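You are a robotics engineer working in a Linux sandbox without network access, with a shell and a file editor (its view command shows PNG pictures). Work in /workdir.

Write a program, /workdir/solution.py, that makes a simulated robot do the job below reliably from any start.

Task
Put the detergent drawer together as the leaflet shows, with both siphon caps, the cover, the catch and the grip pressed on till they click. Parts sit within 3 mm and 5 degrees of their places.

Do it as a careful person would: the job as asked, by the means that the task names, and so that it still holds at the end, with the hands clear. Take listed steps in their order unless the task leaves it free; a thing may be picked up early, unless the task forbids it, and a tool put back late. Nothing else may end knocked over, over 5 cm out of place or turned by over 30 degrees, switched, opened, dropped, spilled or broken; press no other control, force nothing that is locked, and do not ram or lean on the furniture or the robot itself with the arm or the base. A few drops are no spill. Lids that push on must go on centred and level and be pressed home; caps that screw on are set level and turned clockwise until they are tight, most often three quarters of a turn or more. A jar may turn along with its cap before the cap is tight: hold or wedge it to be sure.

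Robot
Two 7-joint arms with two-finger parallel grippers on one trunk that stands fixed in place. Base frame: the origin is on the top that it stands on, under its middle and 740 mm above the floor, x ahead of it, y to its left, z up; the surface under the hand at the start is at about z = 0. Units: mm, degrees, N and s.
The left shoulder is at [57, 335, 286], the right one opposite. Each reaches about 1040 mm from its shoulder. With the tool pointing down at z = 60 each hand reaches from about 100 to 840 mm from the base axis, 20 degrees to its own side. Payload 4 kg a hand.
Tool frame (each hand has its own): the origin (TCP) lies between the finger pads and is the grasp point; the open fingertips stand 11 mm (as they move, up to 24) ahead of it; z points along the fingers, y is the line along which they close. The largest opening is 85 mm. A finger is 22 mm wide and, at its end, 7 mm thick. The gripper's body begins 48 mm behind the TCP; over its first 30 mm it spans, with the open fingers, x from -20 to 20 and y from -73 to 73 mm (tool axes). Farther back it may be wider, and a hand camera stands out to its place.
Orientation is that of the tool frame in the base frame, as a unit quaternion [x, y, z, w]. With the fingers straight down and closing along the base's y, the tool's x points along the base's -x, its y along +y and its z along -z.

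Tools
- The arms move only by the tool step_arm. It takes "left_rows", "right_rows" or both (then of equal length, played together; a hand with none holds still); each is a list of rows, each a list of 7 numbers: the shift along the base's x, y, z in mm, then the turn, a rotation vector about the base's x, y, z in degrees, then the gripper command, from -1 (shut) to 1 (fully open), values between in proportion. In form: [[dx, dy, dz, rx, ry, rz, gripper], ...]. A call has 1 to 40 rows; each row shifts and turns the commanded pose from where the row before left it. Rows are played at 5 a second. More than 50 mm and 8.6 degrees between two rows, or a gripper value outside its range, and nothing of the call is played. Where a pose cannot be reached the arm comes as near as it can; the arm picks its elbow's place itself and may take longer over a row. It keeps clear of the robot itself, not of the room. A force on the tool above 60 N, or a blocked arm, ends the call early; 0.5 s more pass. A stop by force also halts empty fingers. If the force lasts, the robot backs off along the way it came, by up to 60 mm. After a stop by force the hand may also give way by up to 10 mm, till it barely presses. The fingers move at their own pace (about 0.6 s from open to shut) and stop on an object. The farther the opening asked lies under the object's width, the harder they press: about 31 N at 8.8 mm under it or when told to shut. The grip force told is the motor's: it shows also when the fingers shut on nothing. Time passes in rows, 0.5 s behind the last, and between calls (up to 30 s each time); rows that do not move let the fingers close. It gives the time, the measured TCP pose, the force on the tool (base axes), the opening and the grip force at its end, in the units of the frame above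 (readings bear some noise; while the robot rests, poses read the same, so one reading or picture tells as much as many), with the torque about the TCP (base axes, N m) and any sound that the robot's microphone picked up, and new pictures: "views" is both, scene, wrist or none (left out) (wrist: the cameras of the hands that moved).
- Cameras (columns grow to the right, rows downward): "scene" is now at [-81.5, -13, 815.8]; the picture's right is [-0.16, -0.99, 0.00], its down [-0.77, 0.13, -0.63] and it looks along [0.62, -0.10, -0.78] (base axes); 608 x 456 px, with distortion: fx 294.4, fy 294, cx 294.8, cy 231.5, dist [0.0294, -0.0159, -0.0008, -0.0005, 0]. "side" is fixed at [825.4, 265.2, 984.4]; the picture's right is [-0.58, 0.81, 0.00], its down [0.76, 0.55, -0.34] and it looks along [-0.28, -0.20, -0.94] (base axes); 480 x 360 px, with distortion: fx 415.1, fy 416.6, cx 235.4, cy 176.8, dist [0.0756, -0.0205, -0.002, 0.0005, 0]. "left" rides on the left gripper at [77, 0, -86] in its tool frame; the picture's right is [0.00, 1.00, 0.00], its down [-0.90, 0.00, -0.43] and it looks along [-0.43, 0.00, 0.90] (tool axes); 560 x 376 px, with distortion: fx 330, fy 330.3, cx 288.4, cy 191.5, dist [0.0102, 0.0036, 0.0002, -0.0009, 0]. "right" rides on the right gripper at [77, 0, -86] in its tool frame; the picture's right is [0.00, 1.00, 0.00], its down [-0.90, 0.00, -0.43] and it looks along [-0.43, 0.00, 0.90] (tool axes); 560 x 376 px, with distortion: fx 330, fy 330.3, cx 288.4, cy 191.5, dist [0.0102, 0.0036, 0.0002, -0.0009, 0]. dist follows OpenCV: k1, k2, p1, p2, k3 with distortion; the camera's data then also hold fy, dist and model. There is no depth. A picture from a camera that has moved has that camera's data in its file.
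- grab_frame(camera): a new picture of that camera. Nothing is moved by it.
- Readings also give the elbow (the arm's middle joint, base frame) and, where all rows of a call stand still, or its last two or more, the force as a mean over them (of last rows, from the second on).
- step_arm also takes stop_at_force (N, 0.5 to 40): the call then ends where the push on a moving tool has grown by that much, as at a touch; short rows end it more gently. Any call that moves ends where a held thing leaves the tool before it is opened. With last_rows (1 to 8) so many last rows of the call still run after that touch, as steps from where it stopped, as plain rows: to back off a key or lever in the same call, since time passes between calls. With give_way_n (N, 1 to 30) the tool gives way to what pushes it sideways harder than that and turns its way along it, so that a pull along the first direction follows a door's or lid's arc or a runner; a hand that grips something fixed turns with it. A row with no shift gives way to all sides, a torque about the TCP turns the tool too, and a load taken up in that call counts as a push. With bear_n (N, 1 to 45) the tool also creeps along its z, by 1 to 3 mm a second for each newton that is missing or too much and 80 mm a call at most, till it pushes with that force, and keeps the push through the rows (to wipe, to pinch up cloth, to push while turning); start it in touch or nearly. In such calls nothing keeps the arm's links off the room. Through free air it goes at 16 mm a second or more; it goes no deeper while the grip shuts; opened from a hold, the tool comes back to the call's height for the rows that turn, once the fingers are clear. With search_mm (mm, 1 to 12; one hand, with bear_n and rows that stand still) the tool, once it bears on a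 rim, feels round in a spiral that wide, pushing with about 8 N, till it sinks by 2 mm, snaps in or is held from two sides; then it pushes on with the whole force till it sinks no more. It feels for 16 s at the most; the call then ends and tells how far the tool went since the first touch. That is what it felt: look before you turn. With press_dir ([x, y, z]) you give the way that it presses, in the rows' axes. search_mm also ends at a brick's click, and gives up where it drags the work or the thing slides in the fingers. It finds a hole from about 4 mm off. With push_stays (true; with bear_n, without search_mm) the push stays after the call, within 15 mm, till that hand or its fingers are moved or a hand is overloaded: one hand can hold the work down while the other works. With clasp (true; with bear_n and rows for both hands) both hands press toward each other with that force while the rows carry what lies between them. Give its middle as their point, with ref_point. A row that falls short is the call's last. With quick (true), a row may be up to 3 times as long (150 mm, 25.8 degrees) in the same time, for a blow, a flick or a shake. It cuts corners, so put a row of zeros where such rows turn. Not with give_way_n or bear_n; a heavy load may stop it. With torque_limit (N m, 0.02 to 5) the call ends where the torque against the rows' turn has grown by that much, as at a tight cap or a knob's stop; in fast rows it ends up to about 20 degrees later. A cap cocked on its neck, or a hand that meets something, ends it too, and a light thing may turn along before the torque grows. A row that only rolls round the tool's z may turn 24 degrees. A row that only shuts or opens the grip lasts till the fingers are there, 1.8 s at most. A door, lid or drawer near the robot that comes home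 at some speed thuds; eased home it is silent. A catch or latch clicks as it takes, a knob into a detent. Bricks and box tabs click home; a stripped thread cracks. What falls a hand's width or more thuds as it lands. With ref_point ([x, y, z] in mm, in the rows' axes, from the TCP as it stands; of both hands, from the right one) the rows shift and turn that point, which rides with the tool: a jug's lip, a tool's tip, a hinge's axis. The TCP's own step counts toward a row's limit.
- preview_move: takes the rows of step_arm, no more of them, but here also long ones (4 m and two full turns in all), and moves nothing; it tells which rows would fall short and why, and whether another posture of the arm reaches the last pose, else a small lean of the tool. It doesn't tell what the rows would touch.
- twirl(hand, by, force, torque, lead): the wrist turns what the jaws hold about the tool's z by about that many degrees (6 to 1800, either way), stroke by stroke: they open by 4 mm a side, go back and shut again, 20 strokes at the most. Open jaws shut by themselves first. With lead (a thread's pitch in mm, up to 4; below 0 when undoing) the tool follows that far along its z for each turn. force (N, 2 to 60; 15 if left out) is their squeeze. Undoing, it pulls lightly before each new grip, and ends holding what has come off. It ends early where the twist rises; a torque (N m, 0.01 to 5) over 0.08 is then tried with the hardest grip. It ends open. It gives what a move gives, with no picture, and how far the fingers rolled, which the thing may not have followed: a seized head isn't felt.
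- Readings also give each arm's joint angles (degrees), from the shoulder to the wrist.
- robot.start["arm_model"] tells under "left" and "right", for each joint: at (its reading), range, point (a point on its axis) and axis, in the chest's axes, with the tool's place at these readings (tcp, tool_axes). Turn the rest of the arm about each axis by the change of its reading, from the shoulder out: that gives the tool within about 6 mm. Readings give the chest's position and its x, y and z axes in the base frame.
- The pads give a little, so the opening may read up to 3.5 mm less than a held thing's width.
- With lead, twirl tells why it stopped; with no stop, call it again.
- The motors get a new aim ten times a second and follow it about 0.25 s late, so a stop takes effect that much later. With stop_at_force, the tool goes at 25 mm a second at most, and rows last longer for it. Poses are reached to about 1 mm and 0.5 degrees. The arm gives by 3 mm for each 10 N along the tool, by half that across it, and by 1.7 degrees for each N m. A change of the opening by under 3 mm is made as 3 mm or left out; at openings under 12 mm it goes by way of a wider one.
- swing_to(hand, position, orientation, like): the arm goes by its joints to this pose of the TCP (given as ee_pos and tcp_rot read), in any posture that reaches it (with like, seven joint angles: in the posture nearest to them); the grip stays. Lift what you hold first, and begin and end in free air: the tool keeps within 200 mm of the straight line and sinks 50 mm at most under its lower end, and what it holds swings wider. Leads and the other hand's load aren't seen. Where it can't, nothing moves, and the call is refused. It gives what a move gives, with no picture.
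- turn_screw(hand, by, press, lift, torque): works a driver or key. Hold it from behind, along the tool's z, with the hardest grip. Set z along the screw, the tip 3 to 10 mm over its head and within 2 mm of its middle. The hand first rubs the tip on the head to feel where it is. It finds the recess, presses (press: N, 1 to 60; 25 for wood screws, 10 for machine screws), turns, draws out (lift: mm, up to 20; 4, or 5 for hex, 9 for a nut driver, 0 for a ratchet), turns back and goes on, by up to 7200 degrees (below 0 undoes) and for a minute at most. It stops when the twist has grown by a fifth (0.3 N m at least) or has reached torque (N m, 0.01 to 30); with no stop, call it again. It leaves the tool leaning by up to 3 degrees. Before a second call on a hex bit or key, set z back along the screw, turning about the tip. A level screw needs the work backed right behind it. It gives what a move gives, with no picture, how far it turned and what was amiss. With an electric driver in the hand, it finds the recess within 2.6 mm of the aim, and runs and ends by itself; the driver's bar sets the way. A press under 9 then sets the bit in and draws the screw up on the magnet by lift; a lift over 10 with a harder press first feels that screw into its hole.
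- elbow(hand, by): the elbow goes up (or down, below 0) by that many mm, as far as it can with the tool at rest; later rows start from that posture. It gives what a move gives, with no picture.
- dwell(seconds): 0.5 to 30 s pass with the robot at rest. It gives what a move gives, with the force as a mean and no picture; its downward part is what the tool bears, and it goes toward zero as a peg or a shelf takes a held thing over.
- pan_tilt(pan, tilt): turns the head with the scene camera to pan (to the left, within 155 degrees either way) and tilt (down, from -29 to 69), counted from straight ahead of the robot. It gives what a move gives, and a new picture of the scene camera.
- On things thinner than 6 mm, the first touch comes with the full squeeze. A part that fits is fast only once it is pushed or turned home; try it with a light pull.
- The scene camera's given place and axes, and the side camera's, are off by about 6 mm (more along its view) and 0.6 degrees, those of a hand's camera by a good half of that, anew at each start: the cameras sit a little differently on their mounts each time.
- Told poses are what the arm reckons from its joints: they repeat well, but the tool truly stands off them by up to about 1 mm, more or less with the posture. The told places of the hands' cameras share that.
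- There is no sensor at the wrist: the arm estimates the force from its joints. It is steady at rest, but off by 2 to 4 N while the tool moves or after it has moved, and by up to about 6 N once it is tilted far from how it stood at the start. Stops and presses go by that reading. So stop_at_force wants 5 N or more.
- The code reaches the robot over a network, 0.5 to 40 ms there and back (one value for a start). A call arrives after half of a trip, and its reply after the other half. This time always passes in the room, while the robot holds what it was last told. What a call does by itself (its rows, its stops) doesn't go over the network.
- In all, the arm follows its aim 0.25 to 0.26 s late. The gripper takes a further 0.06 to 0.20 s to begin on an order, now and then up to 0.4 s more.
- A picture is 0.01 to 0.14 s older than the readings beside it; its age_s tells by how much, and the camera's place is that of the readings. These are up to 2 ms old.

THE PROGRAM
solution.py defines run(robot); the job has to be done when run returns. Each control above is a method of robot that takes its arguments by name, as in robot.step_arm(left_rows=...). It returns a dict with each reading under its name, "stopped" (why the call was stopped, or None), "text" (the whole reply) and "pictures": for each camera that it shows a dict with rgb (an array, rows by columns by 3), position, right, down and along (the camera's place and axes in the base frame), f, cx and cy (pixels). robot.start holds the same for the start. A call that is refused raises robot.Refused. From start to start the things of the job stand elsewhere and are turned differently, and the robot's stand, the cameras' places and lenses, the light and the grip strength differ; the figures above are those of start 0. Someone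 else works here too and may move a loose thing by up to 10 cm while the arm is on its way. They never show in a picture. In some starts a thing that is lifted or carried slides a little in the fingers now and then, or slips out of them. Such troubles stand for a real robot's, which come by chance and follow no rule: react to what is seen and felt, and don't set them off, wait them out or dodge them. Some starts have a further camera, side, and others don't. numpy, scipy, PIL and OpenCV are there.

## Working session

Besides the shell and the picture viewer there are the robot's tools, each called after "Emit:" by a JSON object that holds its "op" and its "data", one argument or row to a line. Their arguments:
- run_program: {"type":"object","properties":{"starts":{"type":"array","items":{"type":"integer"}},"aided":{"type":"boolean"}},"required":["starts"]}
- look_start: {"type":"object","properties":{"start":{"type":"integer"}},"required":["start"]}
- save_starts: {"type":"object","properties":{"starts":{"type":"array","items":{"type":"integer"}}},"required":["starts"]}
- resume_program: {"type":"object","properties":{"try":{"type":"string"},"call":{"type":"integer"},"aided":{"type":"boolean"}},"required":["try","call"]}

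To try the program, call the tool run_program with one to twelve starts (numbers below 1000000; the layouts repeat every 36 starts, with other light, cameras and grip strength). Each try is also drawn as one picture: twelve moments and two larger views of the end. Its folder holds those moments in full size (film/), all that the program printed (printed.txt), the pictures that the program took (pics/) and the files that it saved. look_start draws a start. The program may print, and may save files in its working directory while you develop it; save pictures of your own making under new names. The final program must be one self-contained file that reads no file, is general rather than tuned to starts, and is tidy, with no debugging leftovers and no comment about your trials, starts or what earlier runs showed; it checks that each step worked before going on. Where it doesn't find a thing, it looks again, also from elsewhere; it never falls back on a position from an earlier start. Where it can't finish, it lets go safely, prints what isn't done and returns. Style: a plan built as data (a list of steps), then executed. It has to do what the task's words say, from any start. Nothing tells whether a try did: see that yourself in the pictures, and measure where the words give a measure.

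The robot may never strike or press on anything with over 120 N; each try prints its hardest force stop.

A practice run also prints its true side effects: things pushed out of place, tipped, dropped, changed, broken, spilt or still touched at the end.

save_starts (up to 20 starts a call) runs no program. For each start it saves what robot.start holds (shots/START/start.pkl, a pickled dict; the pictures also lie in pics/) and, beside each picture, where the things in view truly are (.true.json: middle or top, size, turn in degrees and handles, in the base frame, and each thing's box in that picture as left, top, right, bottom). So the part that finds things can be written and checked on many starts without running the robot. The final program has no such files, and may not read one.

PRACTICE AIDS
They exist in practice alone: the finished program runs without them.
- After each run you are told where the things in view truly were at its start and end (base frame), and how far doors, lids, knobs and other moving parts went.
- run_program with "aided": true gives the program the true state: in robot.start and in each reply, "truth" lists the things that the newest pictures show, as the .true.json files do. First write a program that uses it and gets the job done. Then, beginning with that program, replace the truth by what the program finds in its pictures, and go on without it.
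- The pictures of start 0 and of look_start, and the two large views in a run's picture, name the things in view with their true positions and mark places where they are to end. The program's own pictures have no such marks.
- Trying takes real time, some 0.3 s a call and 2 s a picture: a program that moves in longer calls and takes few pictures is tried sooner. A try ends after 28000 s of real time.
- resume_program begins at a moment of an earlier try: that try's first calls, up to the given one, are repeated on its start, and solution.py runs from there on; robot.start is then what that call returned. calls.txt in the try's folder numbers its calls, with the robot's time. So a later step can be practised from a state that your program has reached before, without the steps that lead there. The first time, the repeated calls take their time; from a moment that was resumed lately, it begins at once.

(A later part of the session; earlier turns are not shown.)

Emit:
{"op": "run_program", "data": {
  "starts": [0,1,2,3,4,5,6,7],
  "aided": true
}}

```text
start 0: the program ran to its end; ended at 983 s after 553 calls; force stops 0; side effects: none; picture: runs/039_start0/film.png
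truly, at the start (base frame, mm): detergent drawer body middle [510.0, 105.0, 26.0], turned -97.0 degrees; liquid flap middle [700.0, -2.0, 38.0], turned -168.0 degrees; powder comb middle [749.0, 8.0, 38.0], turned -168.0 degrees; drawer front panel middle [274.0, 81.0, 40.0], turned 164.0 degrees; siphon cap middle [657.0, 189.0, 9.0], turned -102.0 degrees; siphon cap middle [857.0, -26.0, 9.0], turned 92.0 degrees; softener cover middle [624.0, -134.0, 13.0], turned 126.0 degrees; release catch middle [346.0, -134.0, 10.0], turned -19.0 degrees; drawer grip middle [371.0, 73.0, 8.0], turned -24.0 degrees; detergent drawer leaflet middle [455.0, -337.0, 133.0], turned 173.0 degrees; slotted drying stand middle [725.0, 3.0, 9.0], turned -168.0 degrees
truly, at the end (base frame, mm): detergent drawer body middle [512.0, 106.0, 26.0], turned -97.0 degrees; liquid flap middle [700.0, -2.0, 38.0], turned -168.0 degrees; powder comb middle [749.0, 8.0, 38.0], turned -168.0 degrees; drawer front panel middle [497.0, -20.0, 41.0], turned -97.0 degrees; siphon cap middle [548.0, 138.0, 24.0], turned 66.0 degrees; siphon cap middle [555.0, 194.0, 24.0], turned 33.0 degrees; softener cover middle [551.0, 166.0, 58.0], turned 83.0 degrees; release catch middle [537.0, 47.0, 50.0], turned 98.0 degrees; drawer grip middle [496.0, -24.0, 79.0], turned 83.0 degrees

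start 1: the program ran to its end; ended at 1700 s after 763 calls; force stops 0; side effects: none; picture: runs/039_start1/film.png
truly, at the start (base frame, mm): detergent drawer body middle [272.0, 536.0, 26.0], turned 35.0 degrees; liquid flap middle [433.0, 485.0, 38.0], turned -148.0 degrees; powder comb middle [475.0, 512.0, 38.0], turned -148.0 degrees; drawer front panel middle [161.0, 182.0, 40.0], turned -61.0 degrees; siphon cap middle [545.0, 431.0, 9.0], turned -56.0 degrees; siphon cap middle [430.0, 321.0, 9.0], turned -21.0 degrees; softener cover middle [269.0, 331.0, 13.0], turned -126.0 degrees; release catch middle [611.0, 461.0, 10.0], turned 150.0 degrees; drawer grip middle [265.0, 155.0, 8.0], turned 138.0 degrees; slotted drying stand middle [454.0, 498.0, 9.0], turned -148.0 degrees; detergent drawer leaflet middle [538.0, 147.0, 133.0], turned -145.0 degrees; medium bamboo cane middle [576.0, 647.0, 17.0], turned -135.0 degrees; thick bamboo cane middle [607.0, 678.0, 19.0], turned -135.0 degrees; thin bamboo cane middle [638.0, 709.0, 16.0], turned -135.0 degrees; cane rest middle [654.0, 725.0, 7.0], turned -135.0 degrees; thin bamboo cane middle [669.0, 741.0, 16.0], turned -135.0 degrees
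truly, at the end (base frame, mm): detergent drawer body middle [269.0, 546.0, 26.0], turned 38.0 degrees; liquid flap middle [433.0, 485.0, 38.0], turned -148.0 degrees; powder comb middle [476.0, 512.0, 38.0], turned -148.0 degrees; drawer front panel middle [369.0, 625.0, 41.0], turned 38.0 degrees; siphon cap middle [177.0, 513.0, 24.0], turned -8.0 degrees; siphon cap middle [221.0, 548.0, 24.0], turned -96.0 degrees; softener cover middle [199.0, 530.0, 58.0], turned -142.0 degrees; release catch middle [322.0, 605.0, 16.0], turned -133.0 degrees; drawer grip middle [373.0, 628.0, 79.0], turned -142.0 degrees

start 2: the program ran to its end; ended at 1652 s after 784 calls; force stops 0; side effects: none; picture: runs/039_start2/film.png
truly, at the start (base frame, mm): detergent drawer body middle [393.0, 114.0, 26.0], turned 0.0 degrees; liquid flap middle [699.0, 53.0, 38.0], turned -166.0 degrees; powder comb middle [748.0, 65.0, 38.0], turned -166.0 degrees; drawer front panel middle [143.0, -51.0, 40.0], turned 7.0 degrees; siphon cap middle [648.0, -106.0, 9.0], turned -25.0 degrees; siphon cap middle [357.0, -156.0, 9.0], turned 104.0 degrees; softener cover middle [504.0, -119.0, 13.0], turned 124.0 degrees; release catch middle [166.0, 87.0, 10.0], turned 70.0 degrees; drawer grip middle [260.0, -38.0, 8.0], turned 137.0 degrees; detergent drawer leaflet middle [429.0, -341.0, 133.0], turned 171.0 degrees
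truly, at the end (base frame, mm): detergent drawer body middle [395.0, 117.0, 26.0], turned 0.0 degrees; liquid flap middle [699.0, 53.0, 38.0], turned -166.0 degrees; powder comb middle [748.0, 65.0, 38.0], turned -166.0 degrees; drawer front panel middle [531.0, 118.0, 40.0], turned 180.0 degrees; siphon cap middle [302.0, 148.0, 24.0], turned 15.0 degrees; siphon cap middle [358.0, 148.0, 24.0], turned 28.0 degrees; softener cover middle [330.0, 148.0, 58.0], turned 0.0 degrees; release catch middle [450.0, 148.0, 50.0], turned -137.0 degrees; drawer grip middle [527.0, 118.0, 78.0], turned 180.0 degrees

start 3: the program ran to its end; ended at 1400 s after 658 calls; force stops 0; side effects: none; picture: runs/039_start3/film.png
truly, at the start (base frame, mm): detergent drawer body middle [392.0, 358.0, 26.0], turned -134.0 degrees; liquid flap middle [574.0, 427.0, 38.0], turned -127.0 degrees; powder comb middle [604.0, 466.0, 38.0], turned -127.0 degrees; drawer front panel middle [176.0, 412.0, 40.0], turned 69.0 degrees; siphon cap middle [599.0, 286.0, 9.0], turned -151.0 degrees; siphon cap middle [679.0, 500.0, 9.0], turned -169.0 degrees; softener cover middle [489.0, 240.0, 13.0], turned -163.0 degrees; release catch middle [273.0, 165.0, 10.0], turned 17.0 degrees; drawer grip middle [379.0, 122.0, 8.0], turned -134.0 degrees; detergent drawer leaflet middle [685.0, 141.0, 133.0], turned -124.0 degrees; slotted drying stand middle [589.0, 447.0, 9.0], turned -127.0 degrees; medium bamboo cane middle [682.0, 612.0, 17.0], turned -135.0 degrees; thick bamboo cane middle [713.0, 643.0, 19.0], turned -135.0 degrees
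truly, at the end (base frame, mm): detergent drawer body middle [371.0, 354.0, 26.0], turned -133.0 degrees; liquid flap middle [574.0, 427.0, 38.0], turned -127.0 degrees; powder comb middle [604.0, 466.0, 38.0], turned -127.0 degrees; drawer front panel middle [284.0, 260.0, 41.0], turned -133.0 degrees; siphon cap middle [456.0, 400.0, 24.0], turned 36.0 degrees; siphon cap middle [446.0, 371.0, 13.0], turned -55.0 degrees; softener cover middle [437.0, 379.0, 58.0], turned -133.0 degrees; release catch middle [356.0, 291.0, 50.0], turned -138.0 degrees; drawer grip middle [282.0, 257.0, 79.0], turned -133.0 degrees

start 4: the program ran to its end; ended at 1619 s after 704 calls; force stops 0; side effects: none; picture: runs/039_start4/film.png
truly, at the start (base frame, mm): detergent drawer body middle [515.0, 134.0, 26.0], turned -98.0 degrees; liquid flap middle [656.0, 73.0, 38.0], turned -164.0 degrees; powder comb middle [704.0, 87.0, 38.0], turned -164.0 degrees; drawer front panel middle [329.0, 110.0, 40.0], turned -13.0 degrees; siphon cap middle [682.0, -92.0, 9.0], turned 161.0 degrees; siphon cap middle [385.0, -70.0, 9.0], turned 94.0 degrees; softener cover middle [553.0, -93.0, 13.0], turned 144.0 degrees; release catch middle [233.0, -69.0, 10.0], turned 118.0 degrees; drawer grip middle [199.0, -167.0, 8.0], turned -124.0 degrees; slotted drying stand middle [680.0, 80.0, 9.0], turned -164.0 degrees; detergent drawer leaflet middle [556.0, -326.0, 133.0], turned -170.0 degrees
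truly, at the end (base frame, mm): detergent drawer body middle [528.0, 174.0, 26.0], turned -90.0 degrees; liquid flap middle [656.0, 73.0, 38.0], turned -164.0 degrees; powder comb middle [704.0, 87.0, 38.0], turned -164.0 degrees; drawer front panel middle [529.0, 46.0, 41.0], turned -90.0 degrees; siphon cap middle [560.0, 210.0, 24.0], turned 179.0 degrees; siphon cap middle [557.0, 70.0, 13.0], turned -90.0 degrees; softener cover middle [559.0, 238.0, 58.0], turned -90.0 degrees; release catch middle [550.0, 95.0, 16.0], turned -77.0 degrees; drawer grip middle [529.0, 42.0, 79.0], turned 90.0 degrees

start 5: the program ran to its end; ended at 1683 s after 755 calls; force stops 0; side effects: none; picture: runs/039_start5/film.png
truly, at the start (base frame, mm): detergent drawer body middle [612.0, 157.0, 26.0], turned 84.0 degrees; liquid flap middle [781.0, -44.0, 38.0], turned 178.0 degrees; powder comb middle [831.0, -46.0, 38.0], turned 178.0 degrees; drawer front panel middle [319.0, 25.0, 40.0], turned -90.0 degrees; siphon cap middle [611.0, -144.0, 9.0], turned 56.0 degrees; siphon cap middle [715.0, -145.0, 9.0], turned 102.0 degrees; softener cover middle [619.0, -67.0, 13.0], turned 175.0 degrees; release catch middle [365.0, -132.0, 10.0], turned -169.0 degrees; drawer grip middle [370.0, -55.0, 8.0], turned -153.0 degrees; detergent drawer leaflet middle [533.0, -307.0, 133.0], turned 180.0 degrees
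truly, at the end (base frame, mm): detergent drawer body middle [590.0, 151.0, 26.0], turned 91.0 degrees; liquid flap middle [781.0, -44.0, 38.0], turned 178.0 degrees; powder comb middle [831.0, -46.0, 38.0], turned 178.0 degrees; drawer front panel middle [587.0, 279.0, 41.0], turned 91.0 degrees; siphon cap middle [580.0, 58.0, 13.0], turned 1.0 degrees; siphon cap middle [559.0, 114.0, 24.0], turned 49.0 degrees; softener cover middle [559.0, 86.0, 58.0], turned -89.0 degrees; release catch middle [577.0, 163.0, 16.0], turned -85.0 degrees; drawer grip middle [587.0, 283.0, 79.0], turned 91.0 degrees

start 6: the program ran to its end; ended at 1150 s after 604 calls; force stops 0; side effects: none; picture: runs/039_start6/film.png
truly, at the start (base frame, mm): detergent drawer body middle [501.0, 164.0, 26.0], turned 46.0 degrees; liquid flap middle [720.0, 25.0, 38.0], turned 175.0 degrees; powder comb middle [770.0, 20.0, 38.0], turned 175.0 degrees; drawer front panel middle [232.0, 159.0, 40.0], turned 88.0 degrees; siphon cap middle [748.0, -157.0, 9.0], turned -95.0 degrees; siphon cap middle [664.0, -93.0, 9.0], turned -73.0 degrees; softener cover middle [530.0, -57.0, 13.0], turned -155.0 degrees; release catch middle [278.0, -5.0, 10.0], turned -27.0 degrees; drawer grip middle [312.0, 61.0, 8.0], turned 86.0 degrees; detergent drawer leaflet middle [417.0, -275.0, 133.0], turned 167.0 degrees; slotted drying stand middle [745.0, 23.0, 9.0], turned 175.0 degrees
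truly, at the end (base frame, mm): detergent drawer body middle [507.0, 168.0, 26.0], turned 46.0 degrees; liquid flap middle [720.0, 25.0, 38.0], turned 175.0 degrees; powder comb middle [770.0, 20.0, 38.0], turned 175.0 degrees; drawer front panel middle [596.0, 259.0, 41.0], turned 46.0 degrees; siphon cap middle [459.0, 164.0, 24.0], turned 137.0 degrees; siphon cap middle [420.0, 124.0, 24.0], turned -149.0 degrees; softener cover middle [440.0, 144.0, 58.0], turned -134.0 degrees; release catch middle [523.0, 230.0, 50.0], turned -20.0 degrees; drawer grip middle [599.0, 262.0, 79.0], turned 46.0 degrees

start 7: the program ran to its end; ended at 1113 s after 577 calls; force stops 0; side effects: none; picture: runs/039_start7/film.png
truly, at the start (base frame, mm): detergent drawer body middle [578.0, 123.0, 26.0], turned 95.0 degrees; liquid flap middle [715.0, 37.0, 38.0], turned -170.0 degrees; powder comb middle [764.0, 45.0, 38.0], turned -170.0 degrees; drawer front panel middle [276.0, 56.0, 40.0], turned 10.0 degrees; siphon cap middle [530.0, -59.0, 9.0], turned 111.0 degrees; siphon cap middle [821.0, -70.0, 9.0], turned 22.0 degrees; softener cover middle [629.0, -85.0, 13.0], turned 177.0 degrees; release catch middle [731.0, -128.0, 10.0], turned -32.0 degrees; drawer grip middle [406.0, -43.0, 8.0], turned 128.0 degrees; detergent drawer leaflet middle [523.0, -334.0, 133.0], turned 172.0 degrees; slotted drying stand middle [739.0, 41.0, 9.0], turned -170.0 degrees
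truly, at the end (base frame, mm): detergent drawer body middle [583.0, 122.0, 26.0], turned 96.0 degrees; liquid flap middle [715.0, 37.0, 38.0], turned -170.0 degrees; powder comb middle [764.0, 45.0, 38.0], turned -170.0 degrees; drawer front panel middle [570.0, 249.0, 41.0], turned 96.0 degrees; siphon cap middle [562.0, 27.0, 24.0], turned -18.0 degrees; siphon cap middle [556.0, 83.0, 24.0], turned 81.0 degrees; softener cover middle [559.0, 55.0, 58.0], turned -84.0 degrees; release catch middle [546.0, 174.0, 50.0], turned -174.0 degrees; drawer grip middle [569.0, 254.0, 79.0], turned 96.0 degrees
```

```bash
cd /workdir; for s in 0 1 2 3 4 5 6 7; do echo == $s; grep -h "RESULT\|DROP\|TROUBLE\|slid\|on floor\|Traceback\|MOVE.*True False\|gripped" runs/039_start$s/log.txt | awk '/DROP/{buf=""} {buf=buf"\n"$0} /RESULT/{ if (buf ~ /FAIL|slid/) print buf; else print $0}' | cut -c1-170; done
```

```text
== 0
[168 311s] RESULT ok first siphon cap
[251 439s] RESULT ok second siphon cap
[333 570s] RESULT ok softener cover
[384 657s] RESULT ok release catch
[459 801s] RESULT ok front panel
[552 980s] RESULT ok grip
== 1
[203 464s] RESULT ok first siphon cap
[364 772s] RESULT ok second siphon cap
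[466 974s] RESULT ok softener cover

[481 998s] DROP release catch [ 78.86   2.09 114.44]
[483 1000s] TROUBLE the release catch was dropped for a test
[504 1029s]   on floor 0.87 [77.08 13.52 15.72] [-0.14  0.99 -0.  ]
[508 1068s] slide [ 7.25 27.05  0.  ] [21.74 17.64 -0.  ] [-0.    0.31 -0.24] [-1.6  0.2  1. ]
[509 1071s] slid [ 6.8  27.61 -7.64] [-2.5  1.4  1.2]
[510 1073s] TROUBLE the release catch cannot be gripped as it lies
[526 1100s]   on floor 0.86 [92.3  14.87 15.9 ] [-0.2   0.98 -0.  ]
[526 1100s] MOVE release catch left 1 1 15.15 20.15 True False [252.24 663.52  11.86]
[533 1148s] gripped 0.0 15.15 [-0.37  1.85 -2.92] [-2.4  0.7  7.6]
[535 1151s] TROUBLE the release catch was not gripped
[551 1175s]   on floor 0.9 [95.52 14.9  15.83] [-0.15  0.99  0.01]
[551 1175s] MOVE release catch left 13 13 14.6 19.6 True False [416.04 631.65  11.86]
[558 1218s] gripped 0.0 14.6 [-0.28  1.34 -2.26] [-2.6  1.4  2.4]
[560 1221s] TROUBLE the release catch was not gripped
[576 1247s]   on floor 0.89 [83.1  12.87 16.11] [-0.14  0.99  0.  ]
[580 1287s] slide [-5.18 19.32  0.  ] [ 7.06 18.71  0.07] [ 0.21  0.65 -0.9 ] [-2.9 -0.7 -1.1]
[581 1290s] slid [-2.49 18.95 -0.4 ] [ 1.2 -0.9 10.1]
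[582 1292s] TROUBLE the release catch cannot be gripped as it lies
[597 1317s]   on floor 0.92 [83.04 12.93 16.04] [-0.16  0.99  0.01]
[601 1356s] slide [-5.18 19.32  0.  ] [ 7.48 18.55  0.07] [ 0.29 -0.24 -0.69] [-2.2  0.6  0.1]
[602 1359s] slid [-2.81 19.76  0.21] [ 2.3 -1.7 10.2]
[603 1361s] TROUBLE the release catch cannot be gripped as it lies
[603 1361s] RESULT FAIL release catch the release catch cannot be gripped as it lies [90.52 31.48 16.1 ] [-0.16  0.99  0.01]
[709 1578s] RESULT ok front panel
[762 1696s] RESULT ok grip
== 2
[209 442s] RESULT ok first siphon cap
[317 646s] RESULT ok second siphon cap
[393 790s] RESULT ok softener cover
[487 963s] RESULT ok release catch
[666 1373s] RESULT ok front panel

[681 1398s] DROP grip [ 28.34 -59.74 112.21]
[683 1400s] TROUBLE the grip was dropped for a test
[706 1445s]   on floor 0.9 [-16.59 -42.34  12.32] [ 0. -0.  1.]
[710 1484s] slide [38.64 10.35  0.  ] [38.67 10.23 -0.06] [0.32 0.45 0.22] [ 0.3 -0.1  1.8]
[711 1487s] slid [37.72 11.15  0.12] [-5.2  0.3 11.3]
[712 1489s] TROUBLE the grip cannot be gripped as it lies
[727 1525s]   on floor 0.92 [ 20.32 -31.76  12.52] [ 0.   -0.01  1.  ]
[727 1525s] MOVE grip right 1 1 19.97 26.97 True False [500. -50.   0.]
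[733 1568s] gripped 20.0 19.97 [-0.73  0.6   0.05] [-0.7  1.8  0. ]
[758 1612s] gripped 20.0 20 [ 0.19 -0.24  0.08] [-0.3  0.2  1.5]
[783 1649s] RESULT ok grip
== 3
[189 426s] RESULT ok first siphon cap

[236 519s] DROP second siphon cap [-40.13  36.04  94.92]
[238 521s] TROUBLE the second siphon cap was dropped for a test
[260 553s]   on floor 0.95 [-65.6   51.48  13.25] [-1.    0.02  0.  ]
[264 586s] slide [-17.32 -10.     0.  ] [19.23 -5.5  -0.01] [-0.05  0.09 -0.21] [1.  0.9 2.2]
[265 589s] slid [-13.45  -8.81  -1.61] [3.1 2.9 9.4]
[266 591s] TROUBLE the second siphon cap cannot be gripped as it lies
[281 617s]   on floor 0.93 [-63.85  52.31  12.98] [-1.    0.01  0.  ]
[285 649s] slide [-24.25  14.     0.  ] [  6.93 -27.13  -0.04] [ 0.16 -0.47 -0.37] [-0.1  1.1  1.8]
[286 652s] slid [-23.84  14.73 -10.17] [0.7 0.2 0.7]
[287 654s] TROUBLE the second siphon cap cannot be gripped as it lies
[305 684s]   on floor 0.93 [-60.54  42.87  13.36] [ 0.99 -0.15 -0.  ]
[309 715s] slide [-12.12   7.     0.  ] [  3.48 -13.56  -0.  ] [ 0.51 -0.55 -1.08] [1.1 2.1 1.8]
[310 717s] slid [-8.79  6.35 -0.98] [ 3.3 -0.3 10.1]
[311 719s] TROUBLE the second siphon cap cannot be gripped as it lies
[326 744s]   on floor 0.94 [-60.02  42.61  13.46] [ 0.98 -0.2  -0.  ]
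[330 783s] slide [-7.73  2.07  0.  ] [ 3.77 -7.06  0.  ] [-0.2  -0.27 -0.85] [0.7 1.9 1.9]
[331 786s] slid [-4.4   1.73 -0.75] [ 5.4  1.9 10.2]
[332 787s] TROUBLE the second siphon cap cannot be gripped as it lies
[347 812s]   on floor 0.93 [-59.55  43.47  13.4 ] [-0.98  0.22  0.  ]
[347 812s] TROUBLE the second siphon cap cannot be gripped as it lies
[347 812s] RESULT FAIL second siphon cap the second siphon cap cannot be gripped as it lies [-59.55  43.47  13.4 ] [-0.98  0.22  0.  ]
[426 974s] RESULT ok softener cover
[516 1143s] RESULT ok release catch
[561 1220s] RESULT ok front panel
[655 1395s] RESULT ok grip
== 4

[44 110s] DROP first siphon cap [ 52.23 -21.35  87.06]
[46 113s] TROUBLE the first siphon cap was dropped for a test
[116 234s]   on floor 0.83 [99.22 51.2  23.38] [ 0. -0. -1.]
[116 234s] MOVE first siphon cap left 3 3 15.85 22.85 True False [450.23 -21.03  38.72]
[122 275s] gripped 0.0 15.85 [ 0.1   0.06 -0.14] [ 0.1 -0.2 -1.2]
[124 278s] TROUBLE the first siphon cap was not gripped
[139 308s]   on floor 0.75 [103.05  52.24  23.42] [ 0. -0.  1.]
[143 347s] slide [-19.32   5.18   0.  ] [ -2.82 -19.8    0.01] [ 0.25 -0.26  0.22] [-0.2 -2.6  0.8]
[144 350s] slid [-18.25   5.34   1.82] [ 1.   1.5 11.5]
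[145 351s] TROUBLE the first siphon cap cannot be gripped as it lies
[190 440s]   on floor 0.85 [96.49 25.15 13.18] [-0.22 -0.98 -0.  ]
[190 440s] MOVE first siphon cap left 5 5 11.56 16.56 True False [613.77 163.69   8.87]
[196 481s] gripped 0.0 11.56 [ 0.44  0.48 -1.48] [ 1.8 -1.5  3.7]
[198 484s] TROUBLE the first siphon cap was not gripped
[213 512s]   on floor 0.8 [103.56  24.46  12.85] [0.24 0.97 0.  ]
[217 544s] slide [14.14 14.14  0.  ] [-15.71  12.38   0.09] [ 0.09 -0.65 -0.04] [ 2.1 -0.9  0.4]
[218 546s] slid [13.69 13.95 -0.44] [-4.3 -1.   9.3]
[219 548s] TROUBLE the first siphon cap cannot be gripped as it lies
[235 571s]   on floor 0.83 [96.61 26.92 13.3 ] [ 0.23  0.97 -0.  ]
[239 600s] slide [12.12  7.    0.  ] [-8.17 11.37 -0.01] [-0.04 -0.44 -0.96] [ 0.5 -2.6  0.2]
[240 603s] slid [11.66  4.06 -0.86] [-3.2 -2.9  8.7]
[241 605s] TROUBLE the first siphon cap cannot be gripped as it lies
[241 605s] RESULT FAIL first siphon cap the first siphon cap cannot be gripped as it lies [88.44 38.29 13.29] [ 0.23  0.97 -0.  ]
[350 828s] RESULT ok second siphon cap
[419 956s] RESULT ok softener cover

[435 982s] DROP release catch [ 67.72  23.59 101.81]
[437 984s] TROUBLE the release catch was dropped for a test
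[458 1021s]   on floor 0.91 [84.22 22.23 16.38] [-0.38  0.92  0.  ]
[462 1063s] slide [ 6.93 -4.    0.  ] [3.37 7.25 0.01] [-0.14 -0.23 -1.08] [-2.  -2.1  0.5]
[463 1065s] slid [ 7.26 -4.93  0.02] [-2.9  0.5  7.9]
[464 1067s] TROUBLE the release catch cannot be gripped as it lies
[481 1093s]   on floor 0.87 [83.41 21.74 16.34] [-0.33  0.94  0.  ]
[485 1132s] slide [ 6.93 -4.    0.  ] [3.45 7.22 0.01] [ 0.42 -0.34 -1.6 ] [-2.7  0.3  0.6]
[486 1135s] slid [ 7.42 -3.64 -2.  ] [-4.6  0.9 11.1]
[487 1136s] TROUBLE the release catch cannot be gripped as it lies
[504 1162s]   on floor 0.84 [83.12 22.36 16.81] [-0.33  0.94  0.01]
[508 1201s] slide [ 6.93 -4.    0.  ] [3.65 7.12 0.07] [ 0.17 -0.58 -1.38] [-0.8 -2.3  0.3]
[509 1204s] slid [ 7.87 -3.78 -1.98] [-4.6 -1.1 10.7]
[510 1205s] TROUBLE the release catch cannot be gripped as it lies
[526 1229s]   on floor 0.85 [83.45 21.87 16.3 ] [-0.27  0.96  0.  ]
[530 1268s] slide [ 7.73 -2.07  0.  ] [ 1.94  7.76 -0.  ] [ 0.36 -0.58 -0.69] [-1.8 -1.   0.5]
[531 1270s] slid [ 8.06 -2.58 -0.09] [-5.5 -1.  11.5]
[532 1272s] TROUBLE the release catch cannot be gripped as it lies
[549 1297s]   on floor 0.82 [83.17 21.61 16.01] [-0.23  0.97  0.  ]
[553 1335s] slide [ 6.93 -4.    0.  ] [ 3.98  6.94 -0.01] [ 0.41  0.67 -0.74] [-1.8 -1.8 -0.2]
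[554 1337s] slid [ 6.41 -3.53  0.36] [-4.5 -1.5 11.3]
[555 1339s] TROUBLE the release catch cannot be gripped as it lies
[555 1339s] RESULT FAIL release catch the release catch cannot be gripped as it lies [87.15 28.54 16.  ] [-0.23  0.97  0.  ]
[627 1475s] RESULT ok front panel
[703 1615s] RESULT ok grip
== 5

[74 166s] DROP first siphon cap [-107.05   25.23   99.96]
[76 168s] TROUBLE the first siphon cap was dropped for a test
[99 206s]   on floor 0.76 [-107.99   20.08   23.86] [ 0. -0.  1.]
[103 233s] slide [ 5.18 19.32  0.  ] [19.75 -3.17 -0.03] [0.29 0.32 0.15] [ 0.8  1.  -0.4]
[104 236s] slid [  5.49  20.12 -10.25] [2.2 1.2 0.2]
[105 237s] TROUBLE the first siphon cap cannot be gripped as it lies
[119 264s]   on floor 0.87 [-88.03  16.59  13.06] [ 1.    0.03 -0.  ]
[119 264s] TROUBLE the first siphon cap cannot be gripped as it lies
[133 318s]   on floor 0.79 [-87.76  16.48  13.33] [ 1.    0.02 -0.  ]
[133 318s] TROUBLE the first siphon cap cannot be gripped as it lies
[147 372s]   on floor 0.87 [-87.83  16.6   13.12] [ 1.    0.03 -0.  ]
[147 372s] TROUBLE the first siphon cap cannot be gripped as it lies
[161 426s]   on floor 0.86 [-87.82  16.58  13.21] [ 1.    0.04 -0.  ]
[161 426s] TROUBLE the first siphon cap cannot be gripped as it lies
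[161 426s] RESULT FAIL first siphon cap the first siphon cap cannot be gripped as it lies [-87.82  16.58  13.21] [ 1.    0.04 -0.  ]
[339 766s] RESULT ok second siphon cap
[436 935s] RESULT ok softener cover

[452 966s] DROP release catch [ 24.74  53.23 102.29]
[454 969s] TROUBLE the release catch was dropped for a test
[476 1000s]   on floor 0.87 [42.02 16.69 16.21] [-0.22  0.98  0.01]
[482 1047s] slide [-14.14 -14.14   0.  ] [-15.18  13.03   0.13] [ 0.26  0.27 -1.34] [-0.7 -0.8  4.2]
[483 1050s] slid [-10.24 -14.33  -0.94] [3.1 2.9 8.7]
[484 1052s] TROUBLE the release catch cannot be gripped as it lies
[498 1077s]   on floor 0.84 [36.18 16.58 15.34] [-0.08  1.    0.  ]
[502 1116s] slide [-14.   0.   0.] [-0.5  13.99  0.03] [ 0.23 -0.19  0.75] [1.4 0.2 3. ]
[503 1118s] slid [-9.27 -0.39  0.45] [ 4.5 -0.9 10.5]
[504 1120s] TROUBLE the release catch cannot be gripped as it lies
[518 1143s]   on floor 0.9 [35.68 15.78 16.1 ] [-0.05  1.    0.  ]
[518 1143s] MOVE release catch left 0 0 8.67 13.67 True False [484.5  175.    11.86]
[524 1183s] gripped 0.0 8.67 [ 0.57 -0.3  -1.01] [-1.8  1.   2. ]
[526 1186s] TROUBLE the release catch was not gripped
[540 1209s]   on floor 0.92 [28.09 15.01 16.17] [-0.05  1.    0.  ]
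[540 1209s] MOVE release catch left 3 3 12.98 19.98 True False [484.5  175.    11.86]
[546 1248s] gripped 0.0 12.98 [ 0.4   0.79 -1.62] [-0.6  2.1  4.7]
[548 1251s] TROUBLE the release catch was not gripped
[562 1275s]   on floor 0.93 [20.82 13.82 15.92] [-0.05  1.    0.  ]
[566 1314s] slide [-17.32  10.     0.  ] [ 9.81 17.43  0.01] [ 0.28 -0.51 -0.5 ] [-1.4  0.5  3.5]
[567 1317s] slid [-13.32   8.19  -0.7 ] [ 3.1 -1.6  9. ]
[568 1319s] TROUBLE the release catch cannot be gripped as it lies
[568 1319s] RESULT FAIL release catch the release catch cannot be gripped as it lies [30.63 31.25 15.93] [-0.05  1.    0.  ]
[642 1440s] RESULT ok front panel
[753 1672s] RESULT ok grip
== 6
[152 318s] RESULT ok first siphon cap
[283 558s] RESULT ok second siphon cap
[352 670s] RESULT ok softener cover
[449 846s] RESULT ok release catch
[522 1008s] RESULT ok front panel
[601 1135s] RESULT ok grip
== 7
[137 273s] RESULT ok first siphon cap
[234 452s] RESULT ok second siphon cap
[286 531s] RESULT ok softener cover

[302 558s] DROP release catch [ 27.88  13.09 100.27]
[304 562s] TROUBLE the release catch was dropped for a test
[325 591s]   on floor 0.8 [28.3  15.03 12.6 ] [-0. -0. -1.]
[329 620s] slide [-14.   0.   0.] [ 1.52 13.92 -0.02] [0.28 0.23 1.43] [-0.7  0.2  1.9]
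[330 622s] slid [-10.42   1.13   1.53] [ 3.4 -0.8  8.7]
[331 624s] TROUBLE the release catch cannot be gripped as it lies
[347 654s]   on floor 0.79 [30.1  22.46 13.78] [-0.  0.  1.]
[351 686s] slide [-8.  0.  0.] [ 0.86  7.95 -0.01] [0.48 0.91 0.14] [ 0.4 -0.4  2.2]
[352 688s] slid [-3.92  1.01  0.04] [ 3.3 -0.5  9.3]
[353 691s] TROUBLE the release catch cannot be gripped as it lies
[370 720s]   on floor 0.83 [30.87 25.77 12.71] [-0. -0. -1.]
[370 720s] MOVE release catch right 0 0 23.75 30.75 True False [450.   150.    19.01]
[376 760s] gripped 23.2 23.75 [0.13 0.15 0.81] [ 0.  -0.7  0.4]
[401 799s] gripped 23.2 23.7 [ 0.06  1.09 -0.19] [-0.6 -1.5  1.6]
[426 840s] RESULT ok release catch
[451 881s] RESULT ok front panel
[575 1106s] RESULT ok grip
```

```bash
cd /workdir && sed -n '/DROP release catch/,/RESULT/p' runs/039_start4/log.txt | grep "measure\|slid\|TRUE rel" | cut -c1-150 | head -40; echo; sed -n '/DROP release catch/,/RESULT/p' runs/039_start7/log.txt | grep "measure\|slid\|TRUE rel" | cut -c1-150 | head -22;  echo; sed -n '/DROP second/,/RESULT/p' runs/039_start3/log.txt | grep "measure\|slid\|TRUE si" | cut -c1-150 | head -42
```

```text
[448 998s] measure 0.88 0.87 2788 [ 0.7  -0.31 -1.02] [-0.2   0.2  -0.18] -0.83
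[452 1006s] measure 0.87 0.85 3534 [-0.78  1.29  0.68] [0.35 0.36 0.05] -0.15
[455 1014s] measure 0.92 0.91 3133 [ 0.04 -0.64 -0.6 ] [-0.17 -0.23  0.08] -0.75
[458 1021s] measure 0.86 0.86 3118 [ 0.5  -0.51  0.16] [ 0.27 -0.06 -0.08] -0.58
[458 1021s]    TRUE release catch [528.0, 103.0, 16.0] 90 -71.0
[462 1063s] slide [ 6.93 -4.    0.  ] [3.37 7.25 0.01] [-0.14 -0.23 -1.08] [-2.  -2.1  0.5]
[463 1065s] slid [ 7.26 -4.93  0.02] [-2.9  0.5  7.9]
[469 1073s] measure 0.9 0.89 2793 [2.22 0.07 0.16] [-0.12 -0.16  0.59] -0.43
[473 1080s] measure 0.9 0.85 2496 [-0.6   0.2   0.39] [0.05 0.11 0.09] -0.03
[477 1086s] measure 0.92 0.91 3159 [ 0.72 -0.34 -0.37] [-0.06 -0.28 -0.09] -0.4
[481 1093s] measure 0.88 0.77 3088 [-0.29 -0.27 -0.31] [ 0.22  0.28 -0.01] -0.71
[481 1093s]    TRUE release catch [530.0, 103.0, 16.0] 90 -74.0
[485 1132s] slide [ 6.93 -4.    0.  ] [3.45 7.22 0.01] [ 0.42 -0.34 -1.6 ] [-2.7  0.3  0.6]
[486 1135s] slid [ 7.42 -3.64 -2.  ] [-4.6  0.9 11.1]
[492 1142s] measure 0.9 0.88 2928 [ 5.03 -3.47  0.22] [-0.22 -0.19  1.74] -0.5
[496 1149s] measure 0.9 0.88 2701 [-0.79  0.23  0.45] [0.12 0.1  0.11] -0.05
[500 1156s] measure 0.88 0.85 3358 [ 0.65 -0.32 -0.48] [-0.13 -0.03 -0.16] -0.53
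[504 1162s] measure 0.92 0.83 2920 [-0.86 -0.48 -0.63] [ 0.3   0.54 -0.09] -1.16
[504 1162s]    TRUE release catch [537.0, 99.0, 16.0] 90 -73.0
[508 1201s] slide [ 6.93 -4.    0.  ] [3.65 7.12 0.07] [ 0.17 -0.58 -1.38] [-0.8 -2.3  0.3]
[509 1204s] slid [ 7.87 -3.78 -1.98] [-4.6 -1.1 10.7]
[515 1211s] measure 0.9 0.87 2963 [ 6.15 -3.56  0.65] [-0.36 -0.67  1.91] -0.51
[519 1217s] measure 0.88 0.86 2691 [-0.5   0.46  0.04] [0.13 0.09 0.09] -0.47
[522 1223s] measure 0.89 0.87 3380 [ 0.37 -0.45  0.17] [-0.11  0.01 -0.12] -0.3
[526 1229s] measure 0.88 0.79 3201 [-0.24 -0.32 -0.58] [0.07 0.13 0.07] -0.88
[526 1229s]    TRUE release catch [545.0, 96.0, 16.0] 90 -73.0
[530 1268s] slide [ 7.73 -2.07  0.  ] [ 1.94  7.76 -0.  ] [ 0.36 -0.58 -0.69] [-1.8 -1.   0.5]
[531 1270s] slid [ 8.06 -2.58 -0.09] [-5.5 -1.  11.5]
[537 1278s] measure 0.89 0.87 2986 [ 2.57 -1.52  0.5 ] [ 0.01 -0.15  0.73] -0.38
[541 1284s] measure 0.9 0.87 2475 [-0.91  0.02  0.18] [-0.01  0.17  0.09] -0.2
[545 1292s] measure 0.87 0.84 3596 [ 0.72 -0.43 -0.72] [-0.1  -0.02 -0.1 ] -0.93
[549 1297s] measure 0.87 0.81 3201 [-0.42  0.22  0.02] [ 0.13 -0.04  0.08] -0.91
[549 1297s]    TRUE release catch [548.0, 95.0, 16.0] 90 -75.0
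[553 1335s] slide [ 6.93 -4.    0.  ] [ 3.98  6.94 -0.01] [ 0.41  0.67 -0.74] [-1.8 -1.8 -0.2]
[554 1337s] slid [ 6.41 -3.53  0.36] [-4.5 -1.5 11.3]

[315 574s] measure 0.85 0.84 3142 [0.68 0.3  0.28] [0.16 0.43 0.04] -0.33
[318 579s] measure 0.94 0.9 3385 [ 0.51  0.1  -0.29] [ 0.07 -0.23  0.02] -0.62
[322 584s] measure 0.86 0.84 3075 [-0.26  0.06  0.52] [-0.07  0.31 -0.04] -0.1
[325 591s] measure 0.87 0.83 3443 [-0.05 -0.48 -0.08] [-0.05 -0.15  0.05] -0.18
[325 591s]    TRUE release catch [566.0, 144.0, 14.0] 0 12.0
[329 620s] slide [-14.   0.   0.] [ 1.52 13.92 -0.02] [0.28 0.23 1.43] [-0.7  0.2  1.9]
[330 622s] slid [-10.42   1.13   1.53] [ 3.4 -0.8  8.7]
[335 629s] measure 0.89 0.87 3536 [-0.21  0.13 -0.19] [-0.1  -0.15 -0.02] -0.38
[339 641s] measure 0.94 0.89 3323 [0.81 0.06 0.21] [ 0.17 -0.26 -0.05] -0.17
[343 647s] measure 0.89 0.88 3213 [-0.79 -0.29  0.4 ] [-0.28  0.44  0.1 ] 0.23
[347 654s] measure 0.85 0.78 3369 [ 0.15  0.12 -0.18] [ 0.17 -0.09 -0.06] 0.05
[347 654s]    TRUE release catch [558.0, 145.0, 14.0] 0 13.0
[351 686s] slide [-8.  0.  0.] [ 0.86  7.95 -0.01] [0.48 0.91 0.14] [ 0.4 -0.4  2.2]
[352 688s] slid [-3.92  1.01  0.04] [ 3.3 -0.5  9.3]
[358 699s] measure 0.88 0.87 3200 [-0.27 -0.1  -0.37] [-0.14 -0.02  0.  ] -0.32
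[362 707s] measure 0.94 0.88 3304 [1.05 0.33 0.18] [ 0.29 -0.37 -0.06] -0.14
[366 714s] measure 0.89 0.88 3147 [-1.3  -0.22  0.29] [-0.28  0.53  0.11] 0.15
[370 720s] measure 0.86 0.79 3306 [ 0.47 -0.07  0.06] [ 0.1  -0.17 -0.1 ] 0.21
[370 720s]    TRUE release catch [554.0, 145.0, 14.0] 0 13.0
[379 762s] measure 0.95 0.93 3139 [ 0.15 -0.21 -0.37] [ 0.   -0.14  0.02] -0.16
[409 810s] measure 0.93 0.92 2780 [-0.21  0.03  0.4 ] [-0.05  0.14  0.03] 0.24
[412 814s] measure 0.92 0.89 3194 [ 0.28  0.22 -0.36] [ 0.09 -0.09  0.02] -0.11

[249 534s] measure 0.94 0.93 2760 [ 0.13  0.22 -0.58] [-0.15  0.01 -0.04] -0.9
[253 541s] measure 0.94 0.93 2954 [ 0.15 -0.09  0.1 ] [ 0.09 -0.06  0.08] -0.8
[256 546s] measure 0.94 0.93 3979 [-0.35  0.24  0.15] [ 0.08  0.04 -0.05] -0.65
[260 553s] measure 0.94 0.92 3184 [-0.01 -0.62  0.17] [-0.11 -0.06 -0.02] -0.48
[260 553s]    TRUE siphon cap [479.0, 402.0, 24.0] 0 35.0
[260 553s]    TRUE siphon cap [478.0, 371.0, 13.0] 90 134.0
[264 586s] slide [-17.32 -10.     0.  ] [19.23 -5.5  -0.01] [-0.05  0.09 -0.21] [1.  0.9 2.2]
[265 589s] slid [-13.45  -8.81  -1.61] [3.1 2.9 9.4]
[270 596s] measure 0.95 0.94 2121 [-12.26  -5.46   0.19] [ 0.05  0.15 -0.25] -0.29
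[274 605s] measure 0.9 0.9 2599 [-0.01 -0.31 -0.04] [-0.04 -0.12  0.  ] -0.33
[278 612s] measure 0.94 0.94 3764 [ 0.01  0.24 -0.32] [ 0.11  0.05 -0.05] -0.65
[281 617s] measure 0.94 0.93 2676 [-0.41 -0.01  0.15] [0.01 0.03 0.02] -0.5
[281 617s]    TRUE siphon cap [466.0, 395.0, 24.0] 0 35.0
[281 617s]    TRUE siphon cap [464.0, 363.0, 13.0] 90 135.0
[285 649s] slide [-24.25  14.     0.  ] [  6.93 -27.13  -0.04] [ 0.16 -0.47 -0.37] [-0.1  1.1  1.8]
[286 652s] slid [-23.84  14.73 -10.17] [0.7 0.2 0.7]
[293 663s] measure 0.94 0.94 2404 [-0.51 -0.98  0.22] [-0.19 -0.04 -0.09] -0.28
[298 673s] measure 0.92 0.91 3089 [ 0.08  0.31 -0.43] [ 0.12 -0.13  0.13] -0.72
[301 678s] measure 0.95 0.94 4132 [-0.42  0.31  0.22] [ 0.03  0.09 -0.08] -0.5
[305 684s] measure 0.95 0.94 3136 [ 0.25 -0.22  0.17] [-0.02  0.03 -0.03] -0.33
[305 684s]    TRUE siphon cap [465.0, 395.0, 24.0] 0 34.0
[305 684s]    TRUE siphon cap [455.0, 367.0, 13.0] 90 -53.0
[309 715s] slide [-12.12   7.     0.  ] [  3.48 -13.56  -0.  ] [ 0.51 -0.55 -1.08] [1.1 2.1 1.8]
[310 717s] slid [-8.79  6.35 -0.98] [ 3.3 -0.3 10.1]
[315 724s] measure 0.93 0.92 2544 [-6.12  3.27 -0.48] [-0.09 -0.06  1.32] -0.81
[319 731s] measure 0.93 0.92 2978 [ 0.11 -0.16  0.09] [ 0.16 -0.08  0.1 ] -0.72
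[322 737s] measure 0.94 0.94 4066 [-0.35  0.37 -0.24] [-0.04  0.15 -0.07] -0.96
[326 744s] measure 0.94 0.92 3108 [ 0.14 -0.45  0.37] [-0.05 -0.03 -0.02] -0.59
[326 744s]    TRUE siphon cap [458.0, 400.0, 24.0] 0 36.0
[326 744s]    TRUE siphon cap [448.0, 372.0, 13.0] 90 -55.0
[330 783s] slide [-7.73  2.07  0.  ] [ 3.77 -7.06  0.  ] [-0.2  -0.27 -0.85] [0.7 1.9 1.9]
[331 786s] slid [-4.4   1.73 -0.75] [ 5.4  1.9 10.2]
[336 792s] measure 0.94 0.93 2570 [-2.22  0.2  -0.09] [-0.05 -0.05  0.13] -0.68
[340 800s] measure 0.92 0.91 2991 [ 0.16 -0.09  0.1 ] [ 0.14 -0.    0.09] -0.58
[343 805s] measure 0.95 0.94 4090 [-0.29  0.33  0.06] [-0.03  0.06 -0.1 ] -0.52
[347 812s] measure 0.94 0.94 3104 [-0.02 -0.26 -0.04] [-0.04 -0.01  0.  ] -0.56
[347 812s]    TRUE siphon cap [456.0, 400.0, 24.0] 0 36.0
[347 812s]    TRUE siphon cap [446.0, 371.0, 13.0] 89 -55.0
```

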